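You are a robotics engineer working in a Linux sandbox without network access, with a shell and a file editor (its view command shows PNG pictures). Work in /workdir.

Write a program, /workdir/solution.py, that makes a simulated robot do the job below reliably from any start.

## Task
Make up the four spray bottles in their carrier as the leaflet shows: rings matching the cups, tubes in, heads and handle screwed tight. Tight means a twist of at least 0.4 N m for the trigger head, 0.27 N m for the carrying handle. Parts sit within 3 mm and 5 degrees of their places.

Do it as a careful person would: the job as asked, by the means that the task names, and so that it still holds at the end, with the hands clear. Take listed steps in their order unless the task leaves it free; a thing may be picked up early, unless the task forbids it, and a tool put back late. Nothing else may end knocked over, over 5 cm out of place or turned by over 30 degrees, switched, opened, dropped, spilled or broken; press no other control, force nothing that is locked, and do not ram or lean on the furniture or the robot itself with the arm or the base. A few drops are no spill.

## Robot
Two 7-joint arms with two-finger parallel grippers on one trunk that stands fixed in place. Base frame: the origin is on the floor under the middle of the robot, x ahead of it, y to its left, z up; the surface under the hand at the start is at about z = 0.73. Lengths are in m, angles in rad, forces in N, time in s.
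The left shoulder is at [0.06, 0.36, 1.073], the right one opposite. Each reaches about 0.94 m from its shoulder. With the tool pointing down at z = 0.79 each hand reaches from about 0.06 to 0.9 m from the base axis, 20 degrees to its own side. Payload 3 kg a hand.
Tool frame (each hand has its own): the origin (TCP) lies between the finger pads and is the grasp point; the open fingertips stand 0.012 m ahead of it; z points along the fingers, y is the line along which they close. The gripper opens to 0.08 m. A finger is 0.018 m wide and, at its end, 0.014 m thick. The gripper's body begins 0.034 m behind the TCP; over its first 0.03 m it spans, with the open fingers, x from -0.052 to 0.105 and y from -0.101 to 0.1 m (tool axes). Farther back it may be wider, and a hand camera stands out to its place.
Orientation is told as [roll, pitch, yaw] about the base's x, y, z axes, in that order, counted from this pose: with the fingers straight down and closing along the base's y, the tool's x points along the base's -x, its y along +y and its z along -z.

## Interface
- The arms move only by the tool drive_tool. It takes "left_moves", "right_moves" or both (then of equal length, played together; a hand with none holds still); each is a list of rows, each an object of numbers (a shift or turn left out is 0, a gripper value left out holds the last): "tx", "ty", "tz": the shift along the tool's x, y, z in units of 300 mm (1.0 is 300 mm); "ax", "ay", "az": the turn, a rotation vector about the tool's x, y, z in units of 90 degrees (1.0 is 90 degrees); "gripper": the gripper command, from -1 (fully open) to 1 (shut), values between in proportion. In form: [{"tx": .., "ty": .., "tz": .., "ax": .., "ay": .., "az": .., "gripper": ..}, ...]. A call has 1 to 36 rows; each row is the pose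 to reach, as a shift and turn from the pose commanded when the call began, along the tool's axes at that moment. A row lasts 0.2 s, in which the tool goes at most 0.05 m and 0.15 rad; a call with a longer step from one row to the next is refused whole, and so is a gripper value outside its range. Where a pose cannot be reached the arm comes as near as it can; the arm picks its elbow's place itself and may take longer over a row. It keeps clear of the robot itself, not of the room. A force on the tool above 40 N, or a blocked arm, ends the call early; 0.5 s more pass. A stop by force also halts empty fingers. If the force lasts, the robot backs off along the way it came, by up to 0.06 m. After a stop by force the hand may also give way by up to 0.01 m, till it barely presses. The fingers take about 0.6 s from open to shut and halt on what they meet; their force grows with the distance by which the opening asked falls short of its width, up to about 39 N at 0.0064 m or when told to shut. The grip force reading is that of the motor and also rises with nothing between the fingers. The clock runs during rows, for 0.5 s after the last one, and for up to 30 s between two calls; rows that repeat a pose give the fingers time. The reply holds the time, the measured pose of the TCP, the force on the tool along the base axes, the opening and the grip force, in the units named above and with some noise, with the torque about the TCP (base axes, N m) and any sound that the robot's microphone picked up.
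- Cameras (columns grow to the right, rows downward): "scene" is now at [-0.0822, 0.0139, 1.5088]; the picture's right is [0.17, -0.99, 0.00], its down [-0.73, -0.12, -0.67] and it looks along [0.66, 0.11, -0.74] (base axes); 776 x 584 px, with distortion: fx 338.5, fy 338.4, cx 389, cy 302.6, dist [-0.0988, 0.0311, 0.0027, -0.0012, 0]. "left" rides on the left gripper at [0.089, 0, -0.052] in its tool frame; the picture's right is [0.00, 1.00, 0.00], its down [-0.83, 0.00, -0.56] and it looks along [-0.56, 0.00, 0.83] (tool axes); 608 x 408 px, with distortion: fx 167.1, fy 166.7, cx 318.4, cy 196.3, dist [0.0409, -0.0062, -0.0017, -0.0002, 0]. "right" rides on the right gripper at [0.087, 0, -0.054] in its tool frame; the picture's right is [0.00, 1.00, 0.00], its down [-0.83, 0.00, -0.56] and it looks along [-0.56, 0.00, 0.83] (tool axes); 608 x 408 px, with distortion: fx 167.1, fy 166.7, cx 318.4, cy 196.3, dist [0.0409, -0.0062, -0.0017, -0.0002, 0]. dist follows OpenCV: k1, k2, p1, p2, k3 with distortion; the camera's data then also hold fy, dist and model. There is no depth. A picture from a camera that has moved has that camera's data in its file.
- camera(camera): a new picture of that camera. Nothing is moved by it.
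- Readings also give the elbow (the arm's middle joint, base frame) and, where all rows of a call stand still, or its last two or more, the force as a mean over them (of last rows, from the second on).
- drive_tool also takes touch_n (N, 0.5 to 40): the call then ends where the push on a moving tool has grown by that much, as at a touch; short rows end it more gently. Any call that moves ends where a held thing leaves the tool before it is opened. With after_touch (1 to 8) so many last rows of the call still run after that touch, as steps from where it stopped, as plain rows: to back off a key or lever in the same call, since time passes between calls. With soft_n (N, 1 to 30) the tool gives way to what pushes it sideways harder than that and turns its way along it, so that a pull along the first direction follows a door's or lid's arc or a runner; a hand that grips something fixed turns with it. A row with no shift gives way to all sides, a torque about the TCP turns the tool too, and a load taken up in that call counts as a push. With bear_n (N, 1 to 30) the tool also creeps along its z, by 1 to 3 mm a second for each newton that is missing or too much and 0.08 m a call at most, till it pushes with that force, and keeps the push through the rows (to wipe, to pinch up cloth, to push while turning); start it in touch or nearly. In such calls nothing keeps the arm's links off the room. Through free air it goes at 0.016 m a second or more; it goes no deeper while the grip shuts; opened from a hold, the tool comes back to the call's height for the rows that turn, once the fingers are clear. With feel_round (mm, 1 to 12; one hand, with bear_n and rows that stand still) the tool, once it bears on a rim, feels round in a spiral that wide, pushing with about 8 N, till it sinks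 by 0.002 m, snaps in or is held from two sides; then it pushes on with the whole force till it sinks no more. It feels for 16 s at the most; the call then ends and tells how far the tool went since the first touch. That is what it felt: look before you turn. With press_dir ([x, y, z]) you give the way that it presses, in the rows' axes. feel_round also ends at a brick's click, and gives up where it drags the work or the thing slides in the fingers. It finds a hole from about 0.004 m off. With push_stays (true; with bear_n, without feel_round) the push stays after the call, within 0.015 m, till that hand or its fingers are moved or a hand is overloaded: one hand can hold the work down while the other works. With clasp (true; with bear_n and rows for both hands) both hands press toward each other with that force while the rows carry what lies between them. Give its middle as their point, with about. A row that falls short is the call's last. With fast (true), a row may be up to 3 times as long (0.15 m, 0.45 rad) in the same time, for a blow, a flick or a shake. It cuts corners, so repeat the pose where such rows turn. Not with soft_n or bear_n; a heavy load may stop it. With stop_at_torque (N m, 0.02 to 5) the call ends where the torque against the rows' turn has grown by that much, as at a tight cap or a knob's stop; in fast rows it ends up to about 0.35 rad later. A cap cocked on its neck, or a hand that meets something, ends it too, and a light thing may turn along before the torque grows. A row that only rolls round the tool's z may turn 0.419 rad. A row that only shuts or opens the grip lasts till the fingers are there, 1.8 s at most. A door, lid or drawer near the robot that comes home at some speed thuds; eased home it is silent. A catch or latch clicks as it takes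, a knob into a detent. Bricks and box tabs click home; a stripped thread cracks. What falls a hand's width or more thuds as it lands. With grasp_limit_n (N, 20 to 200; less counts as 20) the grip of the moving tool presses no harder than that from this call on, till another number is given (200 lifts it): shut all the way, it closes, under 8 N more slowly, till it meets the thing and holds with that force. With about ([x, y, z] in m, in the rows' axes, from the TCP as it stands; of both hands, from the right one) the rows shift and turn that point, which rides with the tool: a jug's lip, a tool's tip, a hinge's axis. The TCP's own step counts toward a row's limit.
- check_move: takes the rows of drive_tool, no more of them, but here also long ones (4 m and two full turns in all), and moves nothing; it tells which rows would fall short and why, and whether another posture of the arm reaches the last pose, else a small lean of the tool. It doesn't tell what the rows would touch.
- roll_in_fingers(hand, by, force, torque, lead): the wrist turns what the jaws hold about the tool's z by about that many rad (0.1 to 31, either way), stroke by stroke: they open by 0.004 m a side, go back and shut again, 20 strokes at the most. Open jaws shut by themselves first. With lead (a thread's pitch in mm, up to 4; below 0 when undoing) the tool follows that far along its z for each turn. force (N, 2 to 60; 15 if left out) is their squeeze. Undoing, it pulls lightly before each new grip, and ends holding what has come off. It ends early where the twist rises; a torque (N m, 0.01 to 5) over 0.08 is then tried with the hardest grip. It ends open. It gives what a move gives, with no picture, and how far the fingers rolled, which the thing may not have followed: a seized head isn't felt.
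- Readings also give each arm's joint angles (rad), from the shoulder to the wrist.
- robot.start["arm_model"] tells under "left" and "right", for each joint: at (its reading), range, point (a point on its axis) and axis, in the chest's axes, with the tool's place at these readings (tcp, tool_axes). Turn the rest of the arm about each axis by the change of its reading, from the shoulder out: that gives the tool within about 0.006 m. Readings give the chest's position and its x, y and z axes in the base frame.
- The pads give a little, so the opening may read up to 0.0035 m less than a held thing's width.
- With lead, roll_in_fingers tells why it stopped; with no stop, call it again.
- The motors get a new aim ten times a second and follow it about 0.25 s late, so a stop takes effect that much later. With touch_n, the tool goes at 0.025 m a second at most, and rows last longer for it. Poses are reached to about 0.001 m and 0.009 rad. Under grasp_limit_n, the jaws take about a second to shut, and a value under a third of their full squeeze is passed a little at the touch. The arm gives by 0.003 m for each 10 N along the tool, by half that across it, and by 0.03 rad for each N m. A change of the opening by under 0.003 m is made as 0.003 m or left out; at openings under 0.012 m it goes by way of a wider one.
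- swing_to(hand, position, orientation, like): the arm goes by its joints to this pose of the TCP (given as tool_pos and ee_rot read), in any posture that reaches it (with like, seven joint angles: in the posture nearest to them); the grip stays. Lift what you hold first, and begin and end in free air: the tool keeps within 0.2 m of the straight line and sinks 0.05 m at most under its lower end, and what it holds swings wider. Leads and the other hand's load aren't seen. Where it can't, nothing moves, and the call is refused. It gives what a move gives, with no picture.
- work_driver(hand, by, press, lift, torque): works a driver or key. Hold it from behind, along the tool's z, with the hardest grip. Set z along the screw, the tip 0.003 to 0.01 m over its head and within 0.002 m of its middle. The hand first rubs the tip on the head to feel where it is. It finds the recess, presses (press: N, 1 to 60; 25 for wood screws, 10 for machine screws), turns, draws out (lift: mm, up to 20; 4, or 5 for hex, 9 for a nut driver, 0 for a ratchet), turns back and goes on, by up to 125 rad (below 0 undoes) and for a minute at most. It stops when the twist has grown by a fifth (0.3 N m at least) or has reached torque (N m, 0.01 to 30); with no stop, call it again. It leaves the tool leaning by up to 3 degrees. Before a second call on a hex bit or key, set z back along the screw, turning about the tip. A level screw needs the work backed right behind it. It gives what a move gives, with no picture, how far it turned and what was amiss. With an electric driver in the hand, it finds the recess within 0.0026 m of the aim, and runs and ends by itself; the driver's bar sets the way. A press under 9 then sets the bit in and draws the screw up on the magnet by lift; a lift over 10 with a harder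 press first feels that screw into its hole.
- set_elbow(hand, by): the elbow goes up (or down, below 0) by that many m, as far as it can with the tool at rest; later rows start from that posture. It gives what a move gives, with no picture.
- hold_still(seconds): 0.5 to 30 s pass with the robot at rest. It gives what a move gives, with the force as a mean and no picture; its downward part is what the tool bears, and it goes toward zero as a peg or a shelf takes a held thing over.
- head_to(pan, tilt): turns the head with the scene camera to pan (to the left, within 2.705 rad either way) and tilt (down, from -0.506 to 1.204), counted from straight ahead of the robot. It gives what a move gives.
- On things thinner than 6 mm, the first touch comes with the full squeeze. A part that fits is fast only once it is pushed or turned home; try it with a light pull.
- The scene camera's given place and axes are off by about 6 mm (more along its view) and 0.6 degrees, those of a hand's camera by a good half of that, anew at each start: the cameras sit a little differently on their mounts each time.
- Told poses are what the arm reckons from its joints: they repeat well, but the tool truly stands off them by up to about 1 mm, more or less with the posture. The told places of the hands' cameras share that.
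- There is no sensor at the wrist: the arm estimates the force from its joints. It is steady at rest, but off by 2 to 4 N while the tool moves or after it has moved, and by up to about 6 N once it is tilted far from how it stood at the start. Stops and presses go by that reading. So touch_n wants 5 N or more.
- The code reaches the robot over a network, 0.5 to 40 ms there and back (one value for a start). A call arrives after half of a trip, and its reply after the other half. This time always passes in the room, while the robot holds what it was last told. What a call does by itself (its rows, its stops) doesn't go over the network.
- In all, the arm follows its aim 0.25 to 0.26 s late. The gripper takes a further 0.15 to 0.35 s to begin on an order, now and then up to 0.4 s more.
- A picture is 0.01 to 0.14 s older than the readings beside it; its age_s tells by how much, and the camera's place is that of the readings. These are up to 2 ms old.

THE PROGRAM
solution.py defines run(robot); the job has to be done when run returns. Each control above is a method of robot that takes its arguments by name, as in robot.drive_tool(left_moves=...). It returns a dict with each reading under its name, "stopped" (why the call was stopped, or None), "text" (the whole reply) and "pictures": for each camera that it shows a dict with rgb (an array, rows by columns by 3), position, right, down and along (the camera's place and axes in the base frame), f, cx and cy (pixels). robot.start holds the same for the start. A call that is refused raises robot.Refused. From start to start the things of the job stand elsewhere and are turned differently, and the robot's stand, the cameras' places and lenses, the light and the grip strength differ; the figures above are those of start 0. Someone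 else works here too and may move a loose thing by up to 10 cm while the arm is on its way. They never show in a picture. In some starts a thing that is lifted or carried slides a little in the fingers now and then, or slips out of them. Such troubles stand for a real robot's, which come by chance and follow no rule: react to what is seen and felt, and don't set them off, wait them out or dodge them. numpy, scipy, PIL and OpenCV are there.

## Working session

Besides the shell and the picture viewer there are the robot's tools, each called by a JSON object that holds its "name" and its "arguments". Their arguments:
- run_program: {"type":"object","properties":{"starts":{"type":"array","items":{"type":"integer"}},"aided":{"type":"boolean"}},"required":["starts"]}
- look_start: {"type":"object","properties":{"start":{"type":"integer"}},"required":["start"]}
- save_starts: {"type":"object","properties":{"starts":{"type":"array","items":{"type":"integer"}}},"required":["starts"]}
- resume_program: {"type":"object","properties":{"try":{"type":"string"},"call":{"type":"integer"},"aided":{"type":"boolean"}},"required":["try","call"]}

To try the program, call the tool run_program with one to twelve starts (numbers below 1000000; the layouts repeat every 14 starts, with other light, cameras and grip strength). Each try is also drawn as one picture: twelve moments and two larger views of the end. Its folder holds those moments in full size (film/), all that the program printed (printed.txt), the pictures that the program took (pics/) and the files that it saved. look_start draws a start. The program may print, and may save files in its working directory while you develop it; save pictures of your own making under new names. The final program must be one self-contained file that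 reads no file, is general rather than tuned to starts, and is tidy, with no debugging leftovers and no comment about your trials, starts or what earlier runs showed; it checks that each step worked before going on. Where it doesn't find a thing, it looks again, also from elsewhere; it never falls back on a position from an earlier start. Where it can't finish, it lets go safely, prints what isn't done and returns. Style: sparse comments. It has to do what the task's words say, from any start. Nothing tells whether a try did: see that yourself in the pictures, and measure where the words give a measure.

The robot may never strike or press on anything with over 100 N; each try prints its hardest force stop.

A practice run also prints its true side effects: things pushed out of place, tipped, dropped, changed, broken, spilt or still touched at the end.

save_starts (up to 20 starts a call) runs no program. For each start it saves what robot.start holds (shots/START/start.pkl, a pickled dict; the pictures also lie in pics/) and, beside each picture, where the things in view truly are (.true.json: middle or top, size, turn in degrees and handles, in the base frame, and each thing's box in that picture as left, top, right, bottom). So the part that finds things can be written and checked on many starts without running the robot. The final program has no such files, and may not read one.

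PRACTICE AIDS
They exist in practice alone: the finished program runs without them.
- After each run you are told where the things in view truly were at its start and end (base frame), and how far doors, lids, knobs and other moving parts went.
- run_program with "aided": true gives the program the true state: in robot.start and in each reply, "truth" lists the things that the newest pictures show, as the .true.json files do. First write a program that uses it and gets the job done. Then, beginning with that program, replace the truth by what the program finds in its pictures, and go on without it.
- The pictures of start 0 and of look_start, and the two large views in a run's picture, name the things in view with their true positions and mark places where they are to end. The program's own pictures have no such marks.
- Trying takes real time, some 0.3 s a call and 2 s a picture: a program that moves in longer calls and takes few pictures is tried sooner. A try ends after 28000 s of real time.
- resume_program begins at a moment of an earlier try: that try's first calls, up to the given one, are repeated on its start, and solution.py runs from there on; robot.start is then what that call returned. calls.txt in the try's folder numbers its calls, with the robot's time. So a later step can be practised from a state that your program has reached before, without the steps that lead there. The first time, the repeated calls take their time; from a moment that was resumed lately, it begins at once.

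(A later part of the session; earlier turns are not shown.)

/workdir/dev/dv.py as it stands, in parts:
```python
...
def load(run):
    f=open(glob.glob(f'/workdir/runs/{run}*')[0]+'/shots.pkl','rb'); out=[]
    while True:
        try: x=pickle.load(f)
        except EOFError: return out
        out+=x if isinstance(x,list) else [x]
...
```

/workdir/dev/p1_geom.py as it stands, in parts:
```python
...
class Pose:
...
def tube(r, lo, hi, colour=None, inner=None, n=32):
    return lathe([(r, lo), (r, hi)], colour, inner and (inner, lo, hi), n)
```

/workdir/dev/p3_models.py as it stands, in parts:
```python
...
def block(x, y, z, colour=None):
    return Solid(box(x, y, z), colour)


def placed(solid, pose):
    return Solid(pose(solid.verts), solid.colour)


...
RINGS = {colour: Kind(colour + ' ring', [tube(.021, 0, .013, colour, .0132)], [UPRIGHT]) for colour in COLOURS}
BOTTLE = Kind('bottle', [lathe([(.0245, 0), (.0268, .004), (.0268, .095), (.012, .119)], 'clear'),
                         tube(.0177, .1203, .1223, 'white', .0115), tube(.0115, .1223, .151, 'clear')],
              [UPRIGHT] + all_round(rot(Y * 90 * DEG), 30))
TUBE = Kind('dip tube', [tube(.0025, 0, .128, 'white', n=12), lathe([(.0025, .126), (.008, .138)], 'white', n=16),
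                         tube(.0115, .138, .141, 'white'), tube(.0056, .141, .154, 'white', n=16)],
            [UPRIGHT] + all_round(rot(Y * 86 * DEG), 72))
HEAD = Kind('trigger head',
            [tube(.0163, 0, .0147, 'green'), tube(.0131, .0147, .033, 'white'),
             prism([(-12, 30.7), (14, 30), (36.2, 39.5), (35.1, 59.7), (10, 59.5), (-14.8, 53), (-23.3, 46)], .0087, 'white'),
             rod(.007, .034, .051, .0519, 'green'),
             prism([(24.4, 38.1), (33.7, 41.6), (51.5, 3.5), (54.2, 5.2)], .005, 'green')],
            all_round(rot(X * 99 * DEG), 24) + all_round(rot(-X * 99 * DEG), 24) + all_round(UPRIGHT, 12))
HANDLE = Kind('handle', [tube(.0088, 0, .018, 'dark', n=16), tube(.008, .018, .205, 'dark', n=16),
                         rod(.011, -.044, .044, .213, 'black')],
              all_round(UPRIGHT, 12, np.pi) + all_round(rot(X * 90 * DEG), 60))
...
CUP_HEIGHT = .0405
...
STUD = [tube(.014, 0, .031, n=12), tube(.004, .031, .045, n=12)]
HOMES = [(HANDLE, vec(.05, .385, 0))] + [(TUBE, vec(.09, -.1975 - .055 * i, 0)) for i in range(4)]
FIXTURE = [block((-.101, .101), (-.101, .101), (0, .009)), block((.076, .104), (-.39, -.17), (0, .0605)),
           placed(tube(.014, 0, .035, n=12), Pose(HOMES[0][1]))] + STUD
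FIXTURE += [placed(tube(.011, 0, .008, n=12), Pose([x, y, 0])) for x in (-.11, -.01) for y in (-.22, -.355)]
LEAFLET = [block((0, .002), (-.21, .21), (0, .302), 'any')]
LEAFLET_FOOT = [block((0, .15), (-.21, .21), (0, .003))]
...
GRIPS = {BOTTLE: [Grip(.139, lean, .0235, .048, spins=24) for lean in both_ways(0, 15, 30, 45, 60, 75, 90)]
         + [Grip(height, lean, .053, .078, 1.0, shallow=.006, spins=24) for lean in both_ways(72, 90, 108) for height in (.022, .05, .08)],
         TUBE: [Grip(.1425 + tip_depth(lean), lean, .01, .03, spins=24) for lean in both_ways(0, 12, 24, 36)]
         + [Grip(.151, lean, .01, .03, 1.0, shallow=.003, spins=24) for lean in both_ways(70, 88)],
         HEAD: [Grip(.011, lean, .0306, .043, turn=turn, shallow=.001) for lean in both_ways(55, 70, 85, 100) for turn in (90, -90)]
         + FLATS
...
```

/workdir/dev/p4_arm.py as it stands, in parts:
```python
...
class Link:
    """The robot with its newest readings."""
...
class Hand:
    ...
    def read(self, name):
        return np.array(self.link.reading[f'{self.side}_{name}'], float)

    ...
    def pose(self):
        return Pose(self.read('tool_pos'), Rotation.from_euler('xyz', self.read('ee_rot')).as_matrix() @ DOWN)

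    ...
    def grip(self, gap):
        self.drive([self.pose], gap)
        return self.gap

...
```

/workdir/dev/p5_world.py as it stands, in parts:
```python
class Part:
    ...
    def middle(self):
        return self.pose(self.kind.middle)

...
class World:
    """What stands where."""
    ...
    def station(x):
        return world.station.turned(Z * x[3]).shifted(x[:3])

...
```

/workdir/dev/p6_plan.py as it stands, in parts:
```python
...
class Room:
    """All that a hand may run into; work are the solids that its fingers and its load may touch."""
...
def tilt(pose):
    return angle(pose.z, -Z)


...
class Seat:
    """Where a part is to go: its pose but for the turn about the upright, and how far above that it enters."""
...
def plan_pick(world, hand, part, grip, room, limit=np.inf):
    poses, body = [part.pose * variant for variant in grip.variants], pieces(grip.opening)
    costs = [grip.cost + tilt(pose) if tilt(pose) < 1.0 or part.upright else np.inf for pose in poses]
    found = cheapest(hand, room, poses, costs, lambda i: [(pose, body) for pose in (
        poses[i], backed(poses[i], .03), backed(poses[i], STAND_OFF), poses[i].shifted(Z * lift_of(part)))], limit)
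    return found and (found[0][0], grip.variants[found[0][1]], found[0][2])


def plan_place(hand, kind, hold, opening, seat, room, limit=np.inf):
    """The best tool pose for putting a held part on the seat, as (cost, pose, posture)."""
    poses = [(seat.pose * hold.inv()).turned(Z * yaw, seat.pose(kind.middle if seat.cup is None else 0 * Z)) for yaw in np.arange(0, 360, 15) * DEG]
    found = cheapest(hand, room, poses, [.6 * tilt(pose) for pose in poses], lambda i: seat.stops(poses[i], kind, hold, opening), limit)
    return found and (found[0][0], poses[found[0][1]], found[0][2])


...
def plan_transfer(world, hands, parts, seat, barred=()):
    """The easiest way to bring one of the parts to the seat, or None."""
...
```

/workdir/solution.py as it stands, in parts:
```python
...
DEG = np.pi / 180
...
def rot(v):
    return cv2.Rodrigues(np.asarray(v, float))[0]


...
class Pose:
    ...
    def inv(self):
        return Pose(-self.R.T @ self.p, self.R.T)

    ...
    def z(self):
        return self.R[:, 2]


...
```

```bash
cd /workdir/dev; cat > w1.py <<'E'
from dv import *
W=pickle.load(open('worlds.pkl','rb'))
KINDS={k.name:k for k in [BOTTLE,TUBE,HEAD,HANDLE]+list(RINGS.values())}
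class Rb: pass
def mk(n):
    rb=Rb(); rb.start=pickle.load(open(f'/workdir/shots/{n}/start.pkl','rb')); link=Link(rb)
    st,lf,ps=W[n]; w=World(Pose(*st),['blue','green','red','yellow'])
    w.leaflet=[(Pose(*lf[0]),LEAFLET),(Pose(*lf[1]),LEAFLET_FOOT)]
    w.parts=[Part(KINDS[k],Pose(p,R),s) for k,p,R,s in ps]
    return w,[Hand(link,'left'),Hand(link,'right')]
def th(p): return (p.pose,p.kind.solids)
if __name__=='__main__':
  for n in map(int,sys.argv[1].split(',')):
    w,hands=mk(n); print('== layout',n,w.station.p); stack=[[] for _ in range(4)]
    def do(kind,seat,i):
        t=time.time(); parts=[p for p in w.parts if p.kind is kind and p.state!='done']
        pl=plan_transfer(w,hands,parts,seat)
        if pl is None: print('  ',kind.name,i,'NO PLAN %.1fs'%(time.time()-t),[p.middle.round(2).tolist() for p in parts]); part=parts[0]
        else:
            part=pl.part; tool=part.pose*pl.variant
            print('  ',kind.name,i,pl.hand.side,part.middle.round(2),'lean',pl.grip.lean,'w',pl.grip.width,'tilt %.0f cost %.2f  %.1fs'%(tilt(tool)/DEG,pl.cost,time.time()-t))
        part.pose=seat.pose; part.state='done'
        if i is not None: stack[i].append(part)
        return part
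    cups=w.cups()
    for i in (1,0,3,2): do(BOTTLE,Seat(cups[i][0],CUP_HEIGHT,[cups[i]],i),i)
    for i in (1,0,3,2): do(RINGS[w.colours[i]],Seat(cups[i][0]*Pose(Z*.1205),.031,map(th,stack[i]),i),i)
    for i in (0,1,2,3): do(TUBE,Seat(cups[i][0]*Pose(Z*.012),.139,map(th,stack[i]),i),i)
    for i in (0,1,2,3):
        p=do(HEAD,Seat(cups[i][0]*Pose(Z*.144),.023,map(th,stack[i]),i),i); p.pose=cups[i][0]*Pose(Z*.138,rot(Z*(90 if i%2==0 else -90)*DEG))
    do(HANDLE,Seat(w.station*Pose(Z*.035),.012,[(w.station,STUD)]),None)
E
(python3 w1.py 0,2,3,5 > /tmp/a.txt 2>&1 &  python3 w1.py 6,8,10,12,13 > /tmp/b.txt 2>&1; wait); cat /tmp/a.txt /tmp/b.txt
```

```text
== layout 0 [0.6393 0.0546 0.741 ]
   bottle 1 NO PLAN 9.7s [[0.5, 0.27, 0.82], [0.71, 0.24, 0.82], [0.87, 0.32, 0.76], [0.42, 0.21, 0.82]]
   bottle 0 NO PLAN 7.0s [[0.71, 0.24, 0.82], [0.87, 0.32, 0.76], [0.42, 0.21, 0.82]]
   bottle 3 NO PLAN 8.1s [[0.87, 0.32, 0.76], [0.42, 0.21, 0.82]]
   bottle 2 NO PLAN 7.5s [[0.42, 0.21, 0.82]]
   green ring 1 left [0.61 0.32 0.75] lean 0 w 0.0405 tilt 0 cost 0.62  1.5s
   blue ring 0 right [0.5  0.15 0.75] lean 0 w 0.0405 tilt 1 cost 0.78  1.8s
   yellow ring 3 left [0.45 0.36 0.75] lean 15 w 0.0405 tilt 17 cost 1.16  2.8s
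   red ring 2 left [0.42 0.43 0.75] lean 15 w 0.0405 tilt 16 cost 0.98  1.7s
   dip tube 0 NO PLAN 2.9s [[0.73, -0.14, 0.82], [0.73, -0.2, 0.82], [0.73, -0.25, 0.82], [0.73, -0.31, 0.82]]
   dip tube 1 NO PLAN 3.2s [[0.73, -0.2, 0.82], [0.73, -0.25, 0.82], [0.73, -0.31, 0.82]]
   dip tube 2 NO PLAN 2.5s [[0.73, -0.25, 0.82], [0.73, -0.31, 0.82]]
   dip tube 3 NO PLAN 2.3s [[0.73, -0.31, 0.82]]
   trigger head 0 left [ 0.42 -0.2   0.75] lean -70 w 0.0306 tilt 29 cost 1.75  1.2s
   trigger head 1 right [ 0.54 -0.27  0.76] lean 85 w 0.0306 tilt 13 cost 1.87  1.1s
   trigger head 2 right [ 0.44 -0.09  0.76] lean 85 w 0.0306 tilt 15 cost 1.81  0.9s
   trigger head 3 right [ 0.52 -0.09  0.76] lean -85 w 0.0306 tilt 13 cost 2.02  0.4s
   handle None left [0.69 0.44 0.85] lean 0 w 0.021 tilt 0 cost 0.03  0.1s
== layout 2 [0.5896 0.0541 0.741 ]
   bottle 1 NO PLAN 10.0s [[0.83, 0.43, 0.76], [0.64, 0.21, 0.82], [0.58, 0.33, 0.82], [0.48, 0.23, 0.82]]
   bottle 0 NO PLAN 9.3s [[0.64, 0.21, 0.82], [0.58, 0.33, 0.82], [0.48, 0.23, 0.82]]
   bottle 3 NO PLAN 9.1s [[0.58, 0.33, 0.82], [0.48, 0.23, 0.82]]
   bottle 2 NO PLAN 7.7s [[0.48, 0.23, 0.82]]
   green ring 1 left [0.36 0.4  0.74] lean 42 w 0.0405 tilt 22 cost 1.42  1.7s
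   blue ring 0 left [0.49 0.49 0.74] lean 15 w 0.0405 tilt 13 cost 1.02  1.4s
   yellow ring 3 right [0.36 0.27 0.75] lean 15 w 0.0405 tilt 10 cost 0.83  2.4s
   red ring 2 left [0.41 0.51 0.74] lean 15 w 0.0405 tilt 15 cost 1.35  1.5s
   dip tube 0 NO PLAN 4.1s [[0.68, -0.14, 0.82], [0.68, -0.2, 0.82], [0.68, -0.25, 0.82], [0.68, -0.31, 0.82]]
   dip tube 1 NO PLAN 3.6s [[0.68, -0.2, 0.82], [0.68, -0.25, 0.82], [0.68, -0.31, 0.82]]
   dip tube 2 NO PLAN 3.9s [[0.68, -0.25, 0.82], [0.68, -0.31, 0.82]]
   dip tube 3 NO PLAN 2.4s [[0.68, -0.31, 0.82]]
   trigger head 0 left [ 0.55 -0.1   0.76] lean -70 w 0.0306 tilt 28 cost 1.91  1.2s
   trigger head 1 left [0.46 0.03 0.76] lean -20 w 0.057 tilt 29 cost 4.90  0.8s
   trigger head 2 NO PLAN 0.5s [[0.54, -0.4, 0.75], [0.49, -0.26, 0.76]]
   trigger head 3 NO PLAN 0.3s [[0.49, -0.26, 0.76]]
   handle None left [0.64 0.44 0.85] lean 0 w 0.021 tilt 0 cost 0.04  0.1s
== layout 3 [ 0.7407 -0.0444  0.741 ]
   bottle 1 NO PLAN 7.5s [[0.91, 0.24, 0.81], [0.76, 0.28, 0.82], [0.82, 0.1, 0.82], [0.52, 0.06, 0.82]]
   bottle 0 NO PLAN 6.8s [[0.76, 0.28, 0.82], [0.82, 0.1, 0.82], [0.52, 0.06, 0.82]]
   bottle 3 NO PLAN 8.1s [[0.82, 0.1, 0.82], [0.52, 0.06, 0.82]]
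   bottle 2 NO PLAN 7.8s [[0.52, 0.06, 0.82]]
   green ring 1 left [0.66 0.28 0.75] lean 30 w 0.0405 tilt 31 cost 1.80  1.6s
   blue ring 0 right [0.51 0.24 0.75] lean -15 w 0.0405 tilt 9 cost 0.77  1.7s
   yellow ring 3 left [0.67 0.36 0.75] lean 0 w 0.0405 tilt 1 cost 0.91  1.7s
   red ring 2 left [0.74 0.16 0.75] lean 0 w 0.0405 tilt 0 cost 0.39  1.8s
   dip tube 0 NO PLAN 1.5s [[0.83, -0.24, 0.82], [0.83, -0.3, 0.82], [0.83, -0.35, 0.82], [0.83, -0.41, 0.82]]
   dip tube 1 NO PLAN 1.6s [[0.83, -0.3, 0.82], [0.83, -0.35, 0.82], [0.83, -0.41, 0.82]]
   dip tube 2 NO PLAN 1.9s [[0.83, -0.35, 0.82], [0.83, -0.41, 0.82]]
   dip tube 3 NO PLAN 2.0s [[0.83, -0.41, 0.82]]
   trigger head 0 left [ 0.55 -0.09  0.76] lean -55 w 0.0306 tilt 43 cost 2.40  1.0s
   trigger head 1 right [ 0.54 -0.43  0.76] lean 85 w 0.0306 tilt 14 cost 2.13  0.7s
   trigger head 2 right [ 0.66 -0.45  0.76] lean 85 w 0.0306 tilt 13 cost 2.38  0.6s
   trigger head 3 NO PLAN 0.1s [[0.75, -0.33, 0.76]]
   handle None left [0.79 0.34 0.85] lean -12 w 0.021 tilt 12 cost 0.43  0.8s
== layout 5 [0.6897 0.0061 0.741 ]
   bottle 1 NO PLAN 7.4s [[0.84, 0.3, 0.81], [0.73, 0.17, 0.82], [0.54, 0.38, 0.82], [0.67, 0.26, 0.82]]
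   bottle 0 NO PLAN 7.0s [[0.73, 0.17, 0.82], [0.54, 0.38, 0.82], [0.67, 0.26, 0.82]]
   bottle 3 NO PLAN 6.6s [[0.54, 0.38, 0.82], [0.67, 0.26, 0.82]]
   bottle 2 NO PLAN 5.5s [[0.67, 0.26, 0.82]]
   green ring 1 right [0.53 0.19 0.75] lean 0 w 0.0405 tilt 2 cost 0.52  2.5s
   blue ring 0 left [0.65 0.18 0.75] lean 0 w 0.0405 tilt 0 cost 0.45  1.5s
   yellow ring 3 left [0.53 0.47 0.74] lean 0 w 0.0405 tilt 0 cost 1.06  1.3s
   red ring 2 left [0.64 0.4  0.75] lean 15 w 0.0405 tilt 17 cost 1.24  1.5s
   dip tube 0 NO PLAN 1.6s [[0.78, -0.19, 0.82], [0.78, -0.25, 0.82], [0.78, -0.3, 0.82], [0.78, -0.36, 0.82]]
   dip tube 1 NO PLAN 2.1s [[0.78, -0.25, 0.82], [0.78, -0.3, 0.82], [0.78, -0.36, 0.82]]
   dip tube 2 NO PLAN 2.0s [[0.78, -0.3, 0.82], [0.78, -0.36, 0.82]]
   dip tube 3 NO PLAN 2.2s [[0.78, -0.36, 0.82]]
   trigger head 0 left [ 0.53 -0.01  0.75] lean -55 w 0.0306 tilt 42 cost 2.34  1.0s
   trigger head 1 right [ 0.6  -0.28  0.75] lean 85 w 0.0306 tilt 12 cost 1.96  0.8s
   trigger head 2 right [ 0.63 -0.38  0.75] lean 85 w 0.0306 tilt 12 cost 2.47  0.6s
   trigger head 3 left [ 0.46 -0.26  0.75] lean 0 w 0.057 tilt 9 cost 3.89  1.2s
   handle None left [0.74 0.39 0.85] lean 0 w 0.021 tilt 0 cost 0.04  0.1s
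== layout 6 [0.591  0.0553 0.741 ]
   bottle 1 NO PLAN 6.1s [[0.52, 0.6, 0.76], [0.55, 0.38, 0.82], [0.68, 0.38, 0.82], [0.66, 0.22, 0.82]]
   bottle 0 NO PLAN 7.1s [[0.55, 0.38, 0.82], [0.68, 0.38, 0.82], [0.66, 0.22, 0.82]]
   bottle 3 NO PLAN 7.4s [[0.68, 0.38, 0.82], [0.66, 0.22, 0.82]]
   bottle 2 NO PLAN 5.9s [[0.66, 0.22, 0.82]]
   green ring 1 right [0.44 0.05 0.75] lean 0 w 0.0405 tilt 0 cost 0.81  1.9s
   blue ring 0 left [0.47 0.39 0.75] lean 15 w 0.0405 tilt 17 cost 1.16  2.0s
   yellow ring 3 right [0.43 0.12 0.75] lean 0 w 0.0405 tilt 1 cost 0.60  2.3s
   red ring 2 left [0.38 0.41 0.75] lean 15 w 0.0405 tilt 18 cost 1.16  1.7s
   dip tube 0 NO PLAN 4.0s [[0.68, -0.14, 0.82], [0.68, -0.2, 0.82], [0.68, -0.25, 0.82], [0.68, -0.31, 0.82]]
   dip tube 1 NO PLAN 3.5s [[0.68, -0.2, 0.82], [0.68, -0.25, 0.82], [0.68, -0.31, 0.82]]
   dip tube 2 NO PLAN 3.6s [[0.68, -0.25, 0.82], [0.68, -0.31, 0.82]]
   dip tube 3 NO PLAN 2.3s [[0.68, -0.31, 0.82]]
   trigger head 0 left [ 0.41 -0.21  0.75] lean -85 w 0.0306 tilt 13 cost 1.84  1.2s
   trigger head 1 NO PLAN 0.5s [[0.51, -0.35, 0.76], [0.6, -0.29, 0.76], [0.61, -0.4, 0.75]]
   trigger head 2 NO PLAN 0.3s [[0.6, -0.29, 0.76], [0.61, -0.4, 0.75]]
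   trigger head 3 NO PLAN 0.2s [[0.61, -0.4, 0.75]]
   handle None left [0.64 0.44 0.85] lean 0 w 0.021 tilt 0 cost 0.03  0.1s
== layout 8 [0.4898 0.0043 0.741 ]
   bottle 1 NO PLAN 8.9s [[0.71, 0.49, 0.76], [0.56, 0.19, 0.82], [0.27, 0.25, 0.82], [0.44, 0.15, 0.82]]
   bottle 0 NO PLAN 10.7s [[0.56, 0.19, 0.82], [0.27, 0.25, 0.82], [0.44, 0.15, 0.82]]
   bottle 3 NO PLAN 10.1s [[0.27, 0.25, 0.82], [0.44, 0.15, 0.82]]
   bottle 2 NO PLAN 8.3s [[0.44, 0.15, 0.82]]
   green ring 1 left [0.33 0.02 0.75] lean 15 w 0.0405 tilt 15 cost 1.09  3.7s
   blue ring 0 right [0.41 0.24 0.75] lean 0 w 0.0405 tilt 1 cost 0.60  4.2s
   yellow ring 3 left [0.3  0.46 0.74] lean 30 w 0.0405 tilt 28 cost 1.99  1.4s
   red ring 2 right [0.45 0.36 0.75] lean -15 w 0.0405 tilt 13 cost 1.39  2.4s
   dip tube 0 NO PLAN 5.3s [[0.58, -0.19, 0.82], [0.58, -0.25, 0.82], [0.58, -0.3, 0.82], [0.58, -0.36, 0.82]]
   dip tube 1 NO PLAN 4.9s [[0.58, -0.25, 0.82], [0.58, -0.3, 0.82], [0.58, -0.36, 0.82]]
   dip tube 2 NO PLAN 4.1s [[0.58, -0.3, 0.82], [0.58, -0.36, 0.82]]
   dip tube 3 NO PLAN 3.4s [[0.58, -0.36, 0.82]]
   trigger head 0 left [ 0.43 -0.27  0.76] lean -85 w 0.0306 tilt 13 cost 1.82  1.6s
   trigger head 1 right [ 0.31 -0.36  0.76] lean 85 w 0.0306 tilt 14 cost 3.59  1.6s
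   trigger head 2 NO PLAN 0.5s [[0.48, -0.45, 0.74], [0.44, -0.18, 0.76]]
   trigger head 3 NO PLAN 0.4s [[0.44, -0.18, 0.76]]
   handle None left [0.54 0.39 0.85] lean 0 w 0.021 tilt 0 cost 0.04  0.1s
== layout 10 [ 0.6394 -0.0444  0.741 ]
   bottle 1 NO PLAN 6.7s [[0.6, 0.5, 0.76], [0.67, 0.16, 0.82], [0.79, 0.34, 0.81], [0.43, 0.3, 0.82]]
   bottle 0 NO PLAN 8.0s [[0.67, 0.16, 0.82], [0.79, 0.34, 0.81], [0.43, 0.3, 0.82]]
   bottle 3 NO PLAN 8.2s [[0.79, 0.34, 0.81], [0.43, 0.3, 0.82]]
   bottle 2 NO PLAN 7.3s [[0.43, 0.3, 0.82]]
   green ring 1 right [ 0.47 -0.03  0.75] lean 0 w 0.0405 tilt 0 cost 0.85  2.4s
   blue ring 0 right [0.59 0.18 0.75] lean 0 w 0.0405 tilt 1 cost 0.60  3.2s
   yellow ring 3 left [0.5  0.4  0.74] lean 15 w 0.0405 tilt 10 cost 0.95  0.9s
   red ring 2 left [0.61 0.31 0.75] lean 15 w 0.0405 tilt 13 cost 0.88  1.4s
   dip tube 0 NO PLAN 2.4s [[0.73, -0.24, 0.82], [0.73, -0.3, 0.82], [0.73, -0.35, 0.82], [0.73, -0.41, 0.82]]
   dip tube 1 NO PLAN 2.5s [[0.73, -0.3, 0.82], [0.73, -0.35, 0.82], [0.73, -0.41, 0.82]]
   dip tube 2 NO PLAN 2.4s [[0.73, -0.35, 0.82], [0.73, -0.41, 0.82]]
   dip tube 3 NO PLAN 2.2s [[0.73, -0.41, 0.82]]
   trigger head 0 right [ 0.43 -0.1   0.76] lean -55 w 0.0306 tilt 43 cost 2.19  1.2s
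   trigger head 1 right [ 0.48 -0.19  0.76] lean -85 w 0.0306 tilt 14 cost 2.06  0.7s
   trigger head 2 NO PLAN 0.3s [[0.55, -0.35, 0.76], [0.58, -0.5, 0.75]]
   trigger head 3 NO PLAN 0.2s [[0.58, -0.5, 0.75]]
   handle None left [0.69 0.34 0.85] lean 0 w 0.021 tilt 0 cost 0.04  0.1s
== layout 12 [ 0.5896 -0.0941  0.741 ]
   bottle 1 NO PLAN 6.9s [[0.37, 0.43, 0.76], [0.55, 0.27, 0.82], [0.8, 0.18, 0.76], [0.66, 0.09, 0.82]]
   bottle 0 NO PLAN 8.2s [[0.55, 0.27, 0.82], [0.8, 0.18, 0.76], [0.66, 0.09, 0.82]]
   bottle 3 NO PLAN 7.9s [[0.8, 0.18, 0.76], [0.66, 0.09, 0.82]]
   bottle 2 NO PLAN 7.2s [[0.66, 0.09, 0.82]]
   green ring 1 right [ 0.44 -0.    0.75] lean 0 w 0.0405 tilt 1 cost 0.86  3.0s
   blue ring 0 left [ 0.37 -0.03  0.75] lean 30 w 0.0405 tilt 10 cost 1.03  3.2s
   yellow ring 3 right [0.36 0.18 0.74] lean 15 w 0.0405 tilt 7 cost 0.83  3.0s
   red ring 2 right [0.42 0.25 0.75] lean 0 w 0.0405 tilt 1 cost 0.62  2.6s
   dip tube 0 NO PLAN 3.4s [[0.68, -0.29, 0.82], [0.68, -0.35, 0.82], [0.68, -0.4, 0.82], [0.68, -0.46, 0.82]]
   dip tube 1 NO PLAN 3.0s [[0.68, -0.35, 0.82], [0.68, -0.4, 0.82], [0.68, -0.46, 0.82]]
   dip tube 2 NO PLAN 2.7s [[0.68, -0.4, 0.82], [0.68, -0.46, 0.82]]
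   dip tube 3 NO PLAN 2.3s [[0.68, -0.46, 0.82]]
   trigger head 0 left [ 0.4  -0.16  0.75] lean 85 w 0.0306 tilt 13 cost 1.99  1.2s
   trigger head 1 right [ 0.55 -0.49  0.75] lean 70 w 0.0306 tilt 28 cost 2.29  1.2s
   trigger head 2 right [ 0.4  -0.3   0.75] lean 70 w 0.0306 tilt 29 cost 2.26  0.9s
   trigger head 3 NO PLAN 0.2s [[0.57, -0.28, 0.76]]
   handle None left [0.64 0.29 0.85] lean 0 w 0.021 tilt 0 cost 0.04  0.1s
== layout 13 [0.7403 0.005  0.741 ]
   bottle 1 NO PLAN 3.9s [[0.7, 0.38, 0.82], [0.62, 0.55, 0.76], [0.83, 0.33, 0.82], [0.82, 0.17, 0.82]]
   bottle 0 NO PLAN 2.8s [[0.62, 0.55, 0.76], [0.83, 0.33, 0.82], [0.82, 0.17, 0.82]]
   bottle 3 NO PLAN 3.8s [[0.83, 0.33, 0.82], [0.82, 0.17, 0.82]]
   bottle 2 NO PLAN 3.3s [[0.82, 0.17, 0.82]]
   green ring 1 right [ 0.56 -0.04  0.75] lean -15 w 0.0405 tilt 16 cost 1.14  2.9s
   blue ring 0 left [ 0.51 -0.14  0.74] lean -15 w 0.0405 tilt 7 cost 0.50  1.8s
   yellow ring 3 left [0.71 0.15 0.75] lean 0 w 0.0405 tilt 0 cost 0.45  0.7s
   red ring 2 left [0.54 0.29 0.75] lean 0 w 0.0405 tilt 1 cost 1.07  2.7s
   dip tube 0 NO PLAN 1.4s [[0.83, -0.19, 0.82], [0.83, -0.25, 0.82], [0.83, -0.3, 0.82], [0.83, -0.36, 0.82]]
   dip tube 1 NO PLAN 1.5s [[0.83, -0.25, 0.82], [0.83, -0.3, 0.82], [0.83, -0.36, 0.82]]
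   dip tube 2 NO PLAN 1.7s [[0.83, -0.3, 0.82], [0.83, -0.36, 0.82]]
   dip tube 3 NO PLAN 1.9s [[0.83, -0.36, 0.82]]
   trigger head 0 left [0.54 0.03 0.76] lean -70 w 0.0306 tilt 28 cost 2.67  0.9s
   trigger head 1 right [ 0.54 -0.38  0.75] lean -55 w 0.0306 tilt 42 cost 2.36  0.6s
   trigger head 2 NO PLAN 0.4s [[0.71, -0.14, 0.76], [0.53, -0.28, 0.76]]
   trigger head 3 NO PLAN 0.3s [[0.53, -0.28, 0.76]]
   handle None left [0.79 0.39 0.85] lean 0 w 0.021 tilt 0 cost 0.28  0.3s
```

```bash
cd /workdir/dev; python3 - <<'E'
s=open('p3_models.py').read()
s=s.replace("""FIXTURE = [block((-.101, .101), (-.101, .101), (0, .009)), block((.076, .104), (-.39, -.17), (0, .0605)),
           placed(tube(.014, 0, .035, n=12), Pose(HOMES[0][1]))] + STUD""","""TRAY = [block((-.101, .101), (-.101, .101), (0, .009))]
RACK = [block((.076, .104), (-.39, -.17), (0, .0605)), placed(tube(.014, 0, .035, n=12), Pose(HOMES[0][1]))]
FIXTURE = TRAY + RACK + STUD""")
open('p3_models.py','w').write(s)
s=open('w1.py').read()
s=s.replace("t=time.time(); parts","t=time.time(); seat.work.append((w.station,TRAY)); parts")
s=s.replace("part=parts[0]\n","part=parts[0]; why(w,hands,parts,seat)\n")
s=s.replace("if __name__","""def why(w,hands,parts,seat):
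    if len(sys.argv)<3: return
    there=Room(w,seat.work)
    for g in GRIPS[parts[0].kind]:
        if g.width!=.0306: continue
        o=[]
        for h in hands:
            pl=plan_place(h,parts[0].kind,g.pose.inv(),g.opening,seat,there)
            o.append('%s place %s pick %s'%(h.side,pl and round(pl[0],1),[ (lambda p:p and round(p[0],1))(plan_pick(w,h,p,g,Room(w,[th(p)]))) for p in parts]))
        print('       lean',g.lean,'z',g.pose.z.round(1),'x',g.pose.R[:,0].round(1),o)
if __name__""")
open('w1.py','w').write(s)
E
(python3 w1.py 2 1 > /tmp/a.txt 2>&1 &  python3 w1.py 6 1 > /tmp/b.txt 2>&1; wait); cat /tmp/a.txt /tmp/b.txt | sed 's/np.float64//g' | grep -v "pick \[\[\], \[\]\].*pick \[\[\], \[\]\]'\]xx"
```

```text
== layout 2 [0.5896 0.0541 0.741 ]
   bottle 1 left [0.48 0.23 0.82] lean 0 w 0.0235 tilt 0 cost 0.02  0.4s
   bottle 0 left [0.64 0.21 0.82] lean 0 w 0.0235 tilt 0 cost 0.02  0.2s
   bottle 3 left [0.58 0.33 0.82] lean 0 w 0.0235 tilt 0 cost 0.05  0.1s
   bottle 2 NO PLAN 0.4s [[0.83, 0.43, 0.76]]
   green ring 1 left [0.36 0.4  0.74] lean 42 w 0.0405 tilt 22 cost 1.42  1.6s
   blue ring 0 left [0.49 0.49 0.74] lean 15 w 0.0405 tilt 13 cost 1.02  1.4s
   yellow ring 3 right [0.36 0.27 0.75] lean 15 w 0.0405 tilt 10 cost 0.83  2.3s
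   red ring 2 left [0.41 0.51 0.74] lean 15 w 0.0405 tilt 15 cost 1.35  1.5s
   dip tube 0 NO PLAN 4.0s [[0.68, -0.14, 0.82], [0.68, -0.2, 0.82], [0.68, -0.25, 0.82], [0.68, -0.31, 0.82]]
   dip tube 1 NO PLAN 3.4s [[0.68, -0.2, 0.82], [0.68, -0.25, 0.82], [0.68, -0.31, 0.82]]
   dip tube 2 NO PLAN 3.5s [[0.68, -0.25, 0.82], [0.68, -0.31, 0.82]]
   dip tube 3 NO PLAN 2.3s [[0.68, -0.31, 0.82]]
   trigger head 0 left [ 0.55 -0.1   0.76] lean -70 w 0.0306 tilt 28 cost 1.91  1.2s
   trigger head 1 left [0.46 0.03 0.76] lean -20 w 0.057 tilt 29 cost 4.90  0.8s
   trigger head 2 NO PLAN 0.4s [[0.54, -0.4, 0.75], [0.49, -0.26, 0.76]]
       lean -100 z [0.  1.  0.2] x [ 0.   0.2 -1. ] ['left place [] pick [[], []]', 'right place [] pick [[], []]']
       lean -100 z [ 0.  -1.   0.2] x [ 0.  -0.2 -1. ] ['left place [] pick [[], []]', 'right place [] pick [[], []]']
       lean -85 z [ 0.   1.  -0.1] x [-0.  -0.1 -1. ] ['left place 1.4 pick [[], []]', 'right place [] pick [[], []]']
       lean -85 z [ 0.  -1.  -0.1] x [-0.   0.1 -1. ] ['left place 1.4 pick [[], []]', 'right place [] pick [[], []]']
       lean -70 z [ 0.   0.9 -0.3] x [-0.  -0.3 -0.9] ['left place 1.2 pick [[], []]', 'right place [] pick [[], []]']
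       lean -70 z [ 0.  -0.9 -0.3] x [-0.   0.3 -0.9] ['left place 1.2 pick [[], []]', 'right place [] pick [[], []]']
       lean -55 z [ 0.   0.8 -0.6] x [-0.  -0.6 -0.8] ['left place 1.0 pick [[], []]', 'right place 1.5 pick [[], []]']
       lean -55 z [ 0.  -0.8 -0.6] x [-0.   0.6 -0.8] ['left place 1.0 pick [[], []]', 'right place 1.5 pick [[], []]']
       lean 55 z [-0.  -0.8 -0.6] x [-0.  -0.6  0.8] ['left place 0.8 pick [[], []]', 'right place 0.7 pick [[], []]']
       lean 55 z [-0.   0.8 -0.6] x [-0.   0.6  0.8] ['left place 0.8 pick [[], []]', 'right place 0.7 pick [[], []]']
       lean 70 z [-0.  -0.9 -0.3] x [-0.  -0.3  0.9] ['left place 1.1 pick [[], []]', 'right place 0.9 pick [[], []]']
       lean 70 z [-0.   0.9 -0.3] x [-0.   0.3  0.9] ['left place 1.1 pick [[], []]', 'right place 0.9 pick [[], []]']
       lean 85 z [-0.  -1.  -0.1] x [-0.  -0.1  1. ] ['left place 1.3 pick [[], []]', 'right place 1.0 pick [[], []]']
       lean 85 z [-0.   1.  -0.1] x [-0.   0.1  1. ] ['left place 1.3 pick [[], []]', 'right place 1.0 pick [[], []]']
       lean 100 z [-0.  -1.   0.2] x [0.  0.2 1. ] ['left place [] pick [[], []]', 'right place [] pick [[], []]']
       lean 100 z [-0.   1.   0.2] x [ 0.  -0.2  1. ] ['left place [] pick [[], []]', 'right place [] pick [[], []]']
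   trigger head 3 NO PLAN 0.3s [[0.49, -0.26, 0.76]]
       lean -100 z [0.  1.  0.2] x [ 0.   0.2 -1. ] ['left place [] pick [[]]', 'right place [] pick [[]]']
       lean -100 z [ 0.  -1.   0.2] x [ 0.  -0.2 -1. ] ['left place [] pick [[]]', 'right place [] pick [[]]']
       lean -85 z [ 0.   1.  -0.1] x [-0.  -0.1 -1. ] ['left place 1.8 pick [[]]', 'right place 1.5 pick [[]]']
       lean -85 z [ 0.  -1.  -0.1] x [-0.   0.1 -1. ] ['left place 1.8 pick [[]]', 'right place 1.5 pick [[]]']
       lean -70 z [ 0.   0.9 -0.3] x [-0.  -0.3 -0.9] ['left place [] pick [[]]', 'right place 1.2 pick [[]]']
       lean -70 z [ 0.  -0.9 -0.3] x [-0.   0.3 -0.9] ['left place [] pick [[]]', 'right place 1.2 pick [[]]']
       lean -55 z [ 0.   0.8 -0.6] x [-0.  -0.6 -0.8] ['left place [] pick [[]]', 'right place 1.1 pick [[]]']
       lean -55 z [ 0.  -0.8 -0.6] x [-0.   0.6 -0.8] ['left place [] pick [[]]', 'right place 1.1 pick [[]]']
       lean 55 z [-0.  -0.8 -0.6] x [-0.  -0.6  0.8] ['left place 0.7 pick [[]]', 'right place 1.0 pick [[]]']
       lean 55 z [-0.   0.8 -0.6] x [-0.   0.6  0.8] ['left place 0.7 pick [[]]', 'right place 1.0 pick [[]]']
       lean 70 z [-0.  -0.9 -0.3] x [-0.  -0.3  0.9] ['left place 0.9 pick [[]]', 'right place 1.1 pick [[]]']
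       lean 70 z [-0.   0.9 -0.3] x [-0.   0.3  0.9] ['left place 0.9 pick [[]]', 'right place 1.1 pick [[]]']
       lean 85 z [-0.  -1.  -0.1] x [-0.  -0.1  1. ] ['left place 1.1 pick [[]]', 'right place 1.3 pick [[]]']
       lean 85 z [-0.   1.  -0.1] x [-0.   0.1  1. ] ['left place 1.1 pick [[]]', 'right place 1.3 pick [[]]']
       lean 100 z [-0.  -1.   0.2] x [0.  0.2 1. ] ['left place [] pick [[]]', 'right place [] pick [[]]']
       lean 100 z [-0.   1.   0.2] x [ 0.  -0.2  1. ] ['left place [] pick [[]]', 'right place [] pick [[]]']
   handle None left [0.64 0.44 0.85] lean 0 w 0.021 tilt 0 cost 0.03  0.1s
== layout 6 [0.591  0.0553 0.741 ]
   bottle 1 left [0.66 0.22 0.82] lean 0 w 0.0235 tilt 0 cost 0.02  0.4s
   bottle 0 left [0.55 0.38 0.82] lean 0 w 0.0235 tilt 0 cost 0.07  0.2s
   bottle 3 left [0.68 0.38 0.82] lean -15 w 0.0235 tilt 15 cost 0.83  0.8s
   bottle 2 left [0.52 0.6  0.76] lean 75 w 0.0235 tilt 15 cost 1.57  0.8s
   green ring 1 right [0.44 0.05 0.75] lean 0 w 0.0405 tilt 0 cost 0.81  1.9s
   blue ring 0 left [0.47 0.39 0.75] lean 15 w 0.0405 tilt 17 cost 1.16  2.1s
   yellow ring 3 right [0.43 0.12 0.75] lean 0 w 0.0405 tilt 1 cost 0.60  2.3s
   red ring 2 left [0.38 0.41 0.75] lean 15 w 0.0405 tilt 18 cost 1.16  1.7s
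   dip tube 0 NO PLAN 3.9s [[0.68, -0.14, 0.82], [0.68, -0.2, 0.82], [0.68, -0.25, 0.82], [0.68, -0.31, 0.82]]
   dip tube 1 NO PLAN 3.4s [[0.68, -0.2, 0.82], [0.68, -0.25, 0.82], [0.68, -0.31, 0.82]]
   dip tube 2 NO PLAN 3.5s [[0.68, -0.25, 0.82], [0.68, -0.31, 0.82]]
   dip tube 3 NO PLAN 2.3s [[0.68, -0.31, 0.82]]
   trigger head 0 left [ 0.41 -0.21  0.75] lean -85 w 0.0306 tilt 13 cost 1.84  1.2s
   trigger head 1 NO PLAN 0.5s [[0.51, -0.35, 0.76], [0.6, -0.29, 0.76], [0.61, -0.4, 0.75]]
       lean -100 z [0.  1.  0.2] x [ 0.   0.2 -1. ] ['left place [] pick [[], [], []]', 'right place [] pick [[], [], []]']
       lean -100 z [ 0.  -1.   0.2] x [ 0.  -0.2 -1. ] ['left place [] pick [[], [], []]', 'right place [] pick [[], [], []]']
       lean -85 z [ 0.   1.  -0.1] x [-0.  -0.1 -1. ] ['left place [] pick [[], [], []]', 'right place 1.4 pick [[], [], []]']
       lean -85 z [ 0.  -1.  -0.1] x [-0.   0.1 -1. ] ['left place [] pick [[], [], []]', 'right place 1.4 pick [[], [], []]']
       lean -70 z [ 0.   0.9 -0.3] x [-0.  -0.3 -0.9] ['left place [] pick [[], [], []]', 'right place 1.0 pick [[], [], []]']
       lean -70 z [ 0.  -0.9 -0.3] x [-0.   0.3 -0.9] ['left place [] pick [[], [], []]', 'right place 1.0 pick [[], [], []]']
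       lean -55 z [ 0.   0.8 -0.6] x [-0.  -0.6 -0.8] ['left place [] pick [[], [], []]', 'right place 0.8 pick [[], [], []]']
       lean -55 z [ 0.  -0.8 -0.6] x [-0.   0.6 -0.8] ['left place [] pick [[], [], []]', 'right place 0.8 pick [[], [], []]']
       lean 55 z [-0.  -0.8 -0.6] x [-0.  -0.6  0.8] ['left place 0.9 pick [[], [], []]', 'right place 0.8 pick [[], [], []]']
       lean 55 z [-0.   0.8 -0.6] x [-0.   0.6  0.8] ['left place 0.9 pick [[], [], []]', 'right place 0.8 pick [[], [], []]']
       lean 70 z [-0.  -0.9 -0.3] x [-0.  -0.3  0.9] ['left place [] pick [[], [], []]', 'right place 1.0 pick [[], [], []]']
       lean 70 z [-0.   0.9 -0.3] x [-0.   0.3  0.9] ['left place [] pick [[], [], []]', 'right place 1.0 pick [[], [], []]']
       lean 85 z [-0.  -1.  -0.1] x [-0.  -0.1  1. ] ['left place [] pick [[], [], []]', 'right place 1.2 pick [[], [], []]']
       lean 85 z [-0.   1.  -0.1] x [-0.   0.1  1. ] ['left place [] pick [[], [], []]', 'right place 1.2 pick [[], [], []]']
       lean 100 z [-0.  -1.   0.2] x [0.  0.2 1. ] ['left place [] pick [[], [], []]', 'right place [] pick [[], [], []]']
       lean 100 z [-0.   1.   0.2] x [ 0.  -0.2  1. ] ['left place [] pick [[], [], []]', 'right place [] pick [[], [], []]']
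   trigger head 2 NO PLAN 0.3s [[0.6, -0.29, 0.76], [0.61, -0.4, 0.75]]
       lean -100 z [0.  1.  0.2] x [ 0.   0.2 -1. ] ['left place [] pick [[], []]', 'right place [] pick [[], []]']
       lean -100 z [ 0.  -1.   0.2] x [ 0.  -0.2 -1. ] ['left place [] pick [[], []]', 'right place [] pick [[], []]']
       lean -85 z [ 0.   1.  -0.1] x [-0.  -0.1 -1. ] ['left place 1.4 pick [[], []]', 'right place [] pick [[], []]']
       lean -85 z [ 0.  -1.  -0.1] x [-0.   0.1 -1. ] ['left place 1.4 pick [[], []]', 'right place [] pick [[], []]']
       lean -70 z [ 0.   0.9 -0.3] x [-0.  -0.3 -0.9] ['left place 1.2 pick [[], []]', 'right place [] pick [[], []]']
       lean -70 z [ 0.  -0.9 -0.3] x [-0.   0.3 -0.9] ['left place 1.2 pick [[], []]', 'right place [] pick [[], []]']
       lean -55 z [ 0.   0.8 -0.6] x [-0.  -0.6 -0.8] ['left place 1.0 pick [[], []]', 'right place 1.5 pick [[], []]']
       lean -55 z [ 0.  -0.8 -0.6] x [-0.   0.6 -0.8] ['left place 1.0 pick [[], []]', 'right place 1.5 pick [[], []]']
       lean 55 z [-0.  -0.8 -0.6] x [-0.  -0.6  0.8] ['left place 0.8 pick [[], []]', 'right place 0.7 pick [[], []]']
       lean 55 z [-0.   0.8 -0.6] x [-0.   0.6  0.8] ['left place 0.8 pick [[], []]', 'right place 0.7 pick [[], []]']
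       lean 70 z [-0.  -0.9 -0.3] x [-0.  -0.3  0.9] ['left place 1.1 pick [[], []]', 'right place 0.9 pick [[], []]']
       lean 70 z [-0.   0.9 -0.3] x [-0.   0.3  0.9] ['left place 1.1 pick [[], []]', 'right place 0.9 pick [[], []]']
       lean 85 z [-0.  -1.  -0.1] x [-0.  -0.1  1. ] ['left place 1.3 pick [[], []]', 'right place 1.0 pick [[], []]']
       lean 85 z [-0.   1.  -0.1] x [-0.   0.1  1. ] ['left place 1.3 pick [[], []]', 'right place 1.0 pick [[], []]']
       lean 100 z [-0.  -1.   0.2] x [0.  0.2 1. ] ['left place [] pick [[], []]', 'right place [] pick [[], []]']
       lean 100 z [-0.   1.   0.2] x [ 0.  -0.2  1. ] ['left place [] pick [[], []]', 'right place [] pick [[], []]']
   trigger head 3 NO PLAN 0.2s [[0.61, -0.4, 0.75]]
       lean -100 z [0.  1.  0.2] x [ 0.   0.2 -1. ] ['left place [] pick [[]]', 'right place [] pick [[]]']
       lean -100 z [ 0.  -1.   0.2] x [ 0.  -0.2 -1. ] ['left place [] pick [[]]', 'right place [] pick [[]]']
       lean -85 z [ 0.   1.  -0.1] x [-0.  -0.1 -1. ] ['left place 1.8 pick [[]]', 'right place 1.5 pick [[]]']
       lean -85 z [ 0.  -1.  -0.1] x [-0.   0.1 -1. ] ['left place 1.8 pick [[]]', 'right place 1.5 pick [[]]']
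       lean -70 z [ 0.   0.9 -0.3] x [-0.  -0.3 -0.9] ['left place [] pick [[]]', 'right place 1.3 pick [[]]']
       lean -70 z [ 0.  -0.9 -0.3] x [-0.   0.3 -0.9] ['left place [] pick [[]]', 'right place 1.3 pick [[]]']
       lean -55 z [ 0.   0.8 -0.6] x [-0.  -0.6 -0.8] ['left place [] pick [[]]', 'right place 1.1 pick [[]]']
       lean -55 z [ 0.  -0.8 -0.6] x [-0.   0.6 -0.8] ['left place [] pick [[]]', 'right place 1.1 pick [[]]']
       lean 55 z [-0.  -0.8 -0.6] x [-0.  -0.6  0.8] ['left place 0.7 pick [[]]', 'right place 1.0 pick [[]]']
       lean 55 z [-0.   0.8 -0.6] x [-0.   0.6  0.8] ['left place 0.7 pick [[]]', 'right place 1.0 pick [[]]']
       lean 70 z [-0.  -0.9 -0.3] x [-0.  -0.3  0.9] ['left place 0.9 pick [[]]', 'right place 1.1 pick [[]]']
       lean 70 z [-0.   0.9 -0.3] x [-0.   0.3  0.9] ['left place 0.9 pick [[]]', 'right place 1.1 pick [[]]']
       lean 85 z [-0.  -1.  -0.1] x [-0.  -0.1  1. ] ['left place 1.1 pick [[]]', 'right place 1.3 pick [[]]']
       lean 85 z [-0.   1.  -0.1] x [-0.   0.1  1. ] ['left place 1.1 pick [[]]', 'right place 1.3 pick [[]]']
       lean 100 z [-0.  -1.   0.2] x [0.  0.2 1. ] ['left place [] pick [[]]', 'right place [] pick [[]]']
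       lean 100 z [-0.   1.   0.2] x [ 0.  -0.2  1. ] ['left place [] pick [[]]', 'right place [] pick [[]]']
   handle None left [0.64 0.44 0.85] lean 0 w 0.021 tilt 0 cost 0.03  0.1s
```

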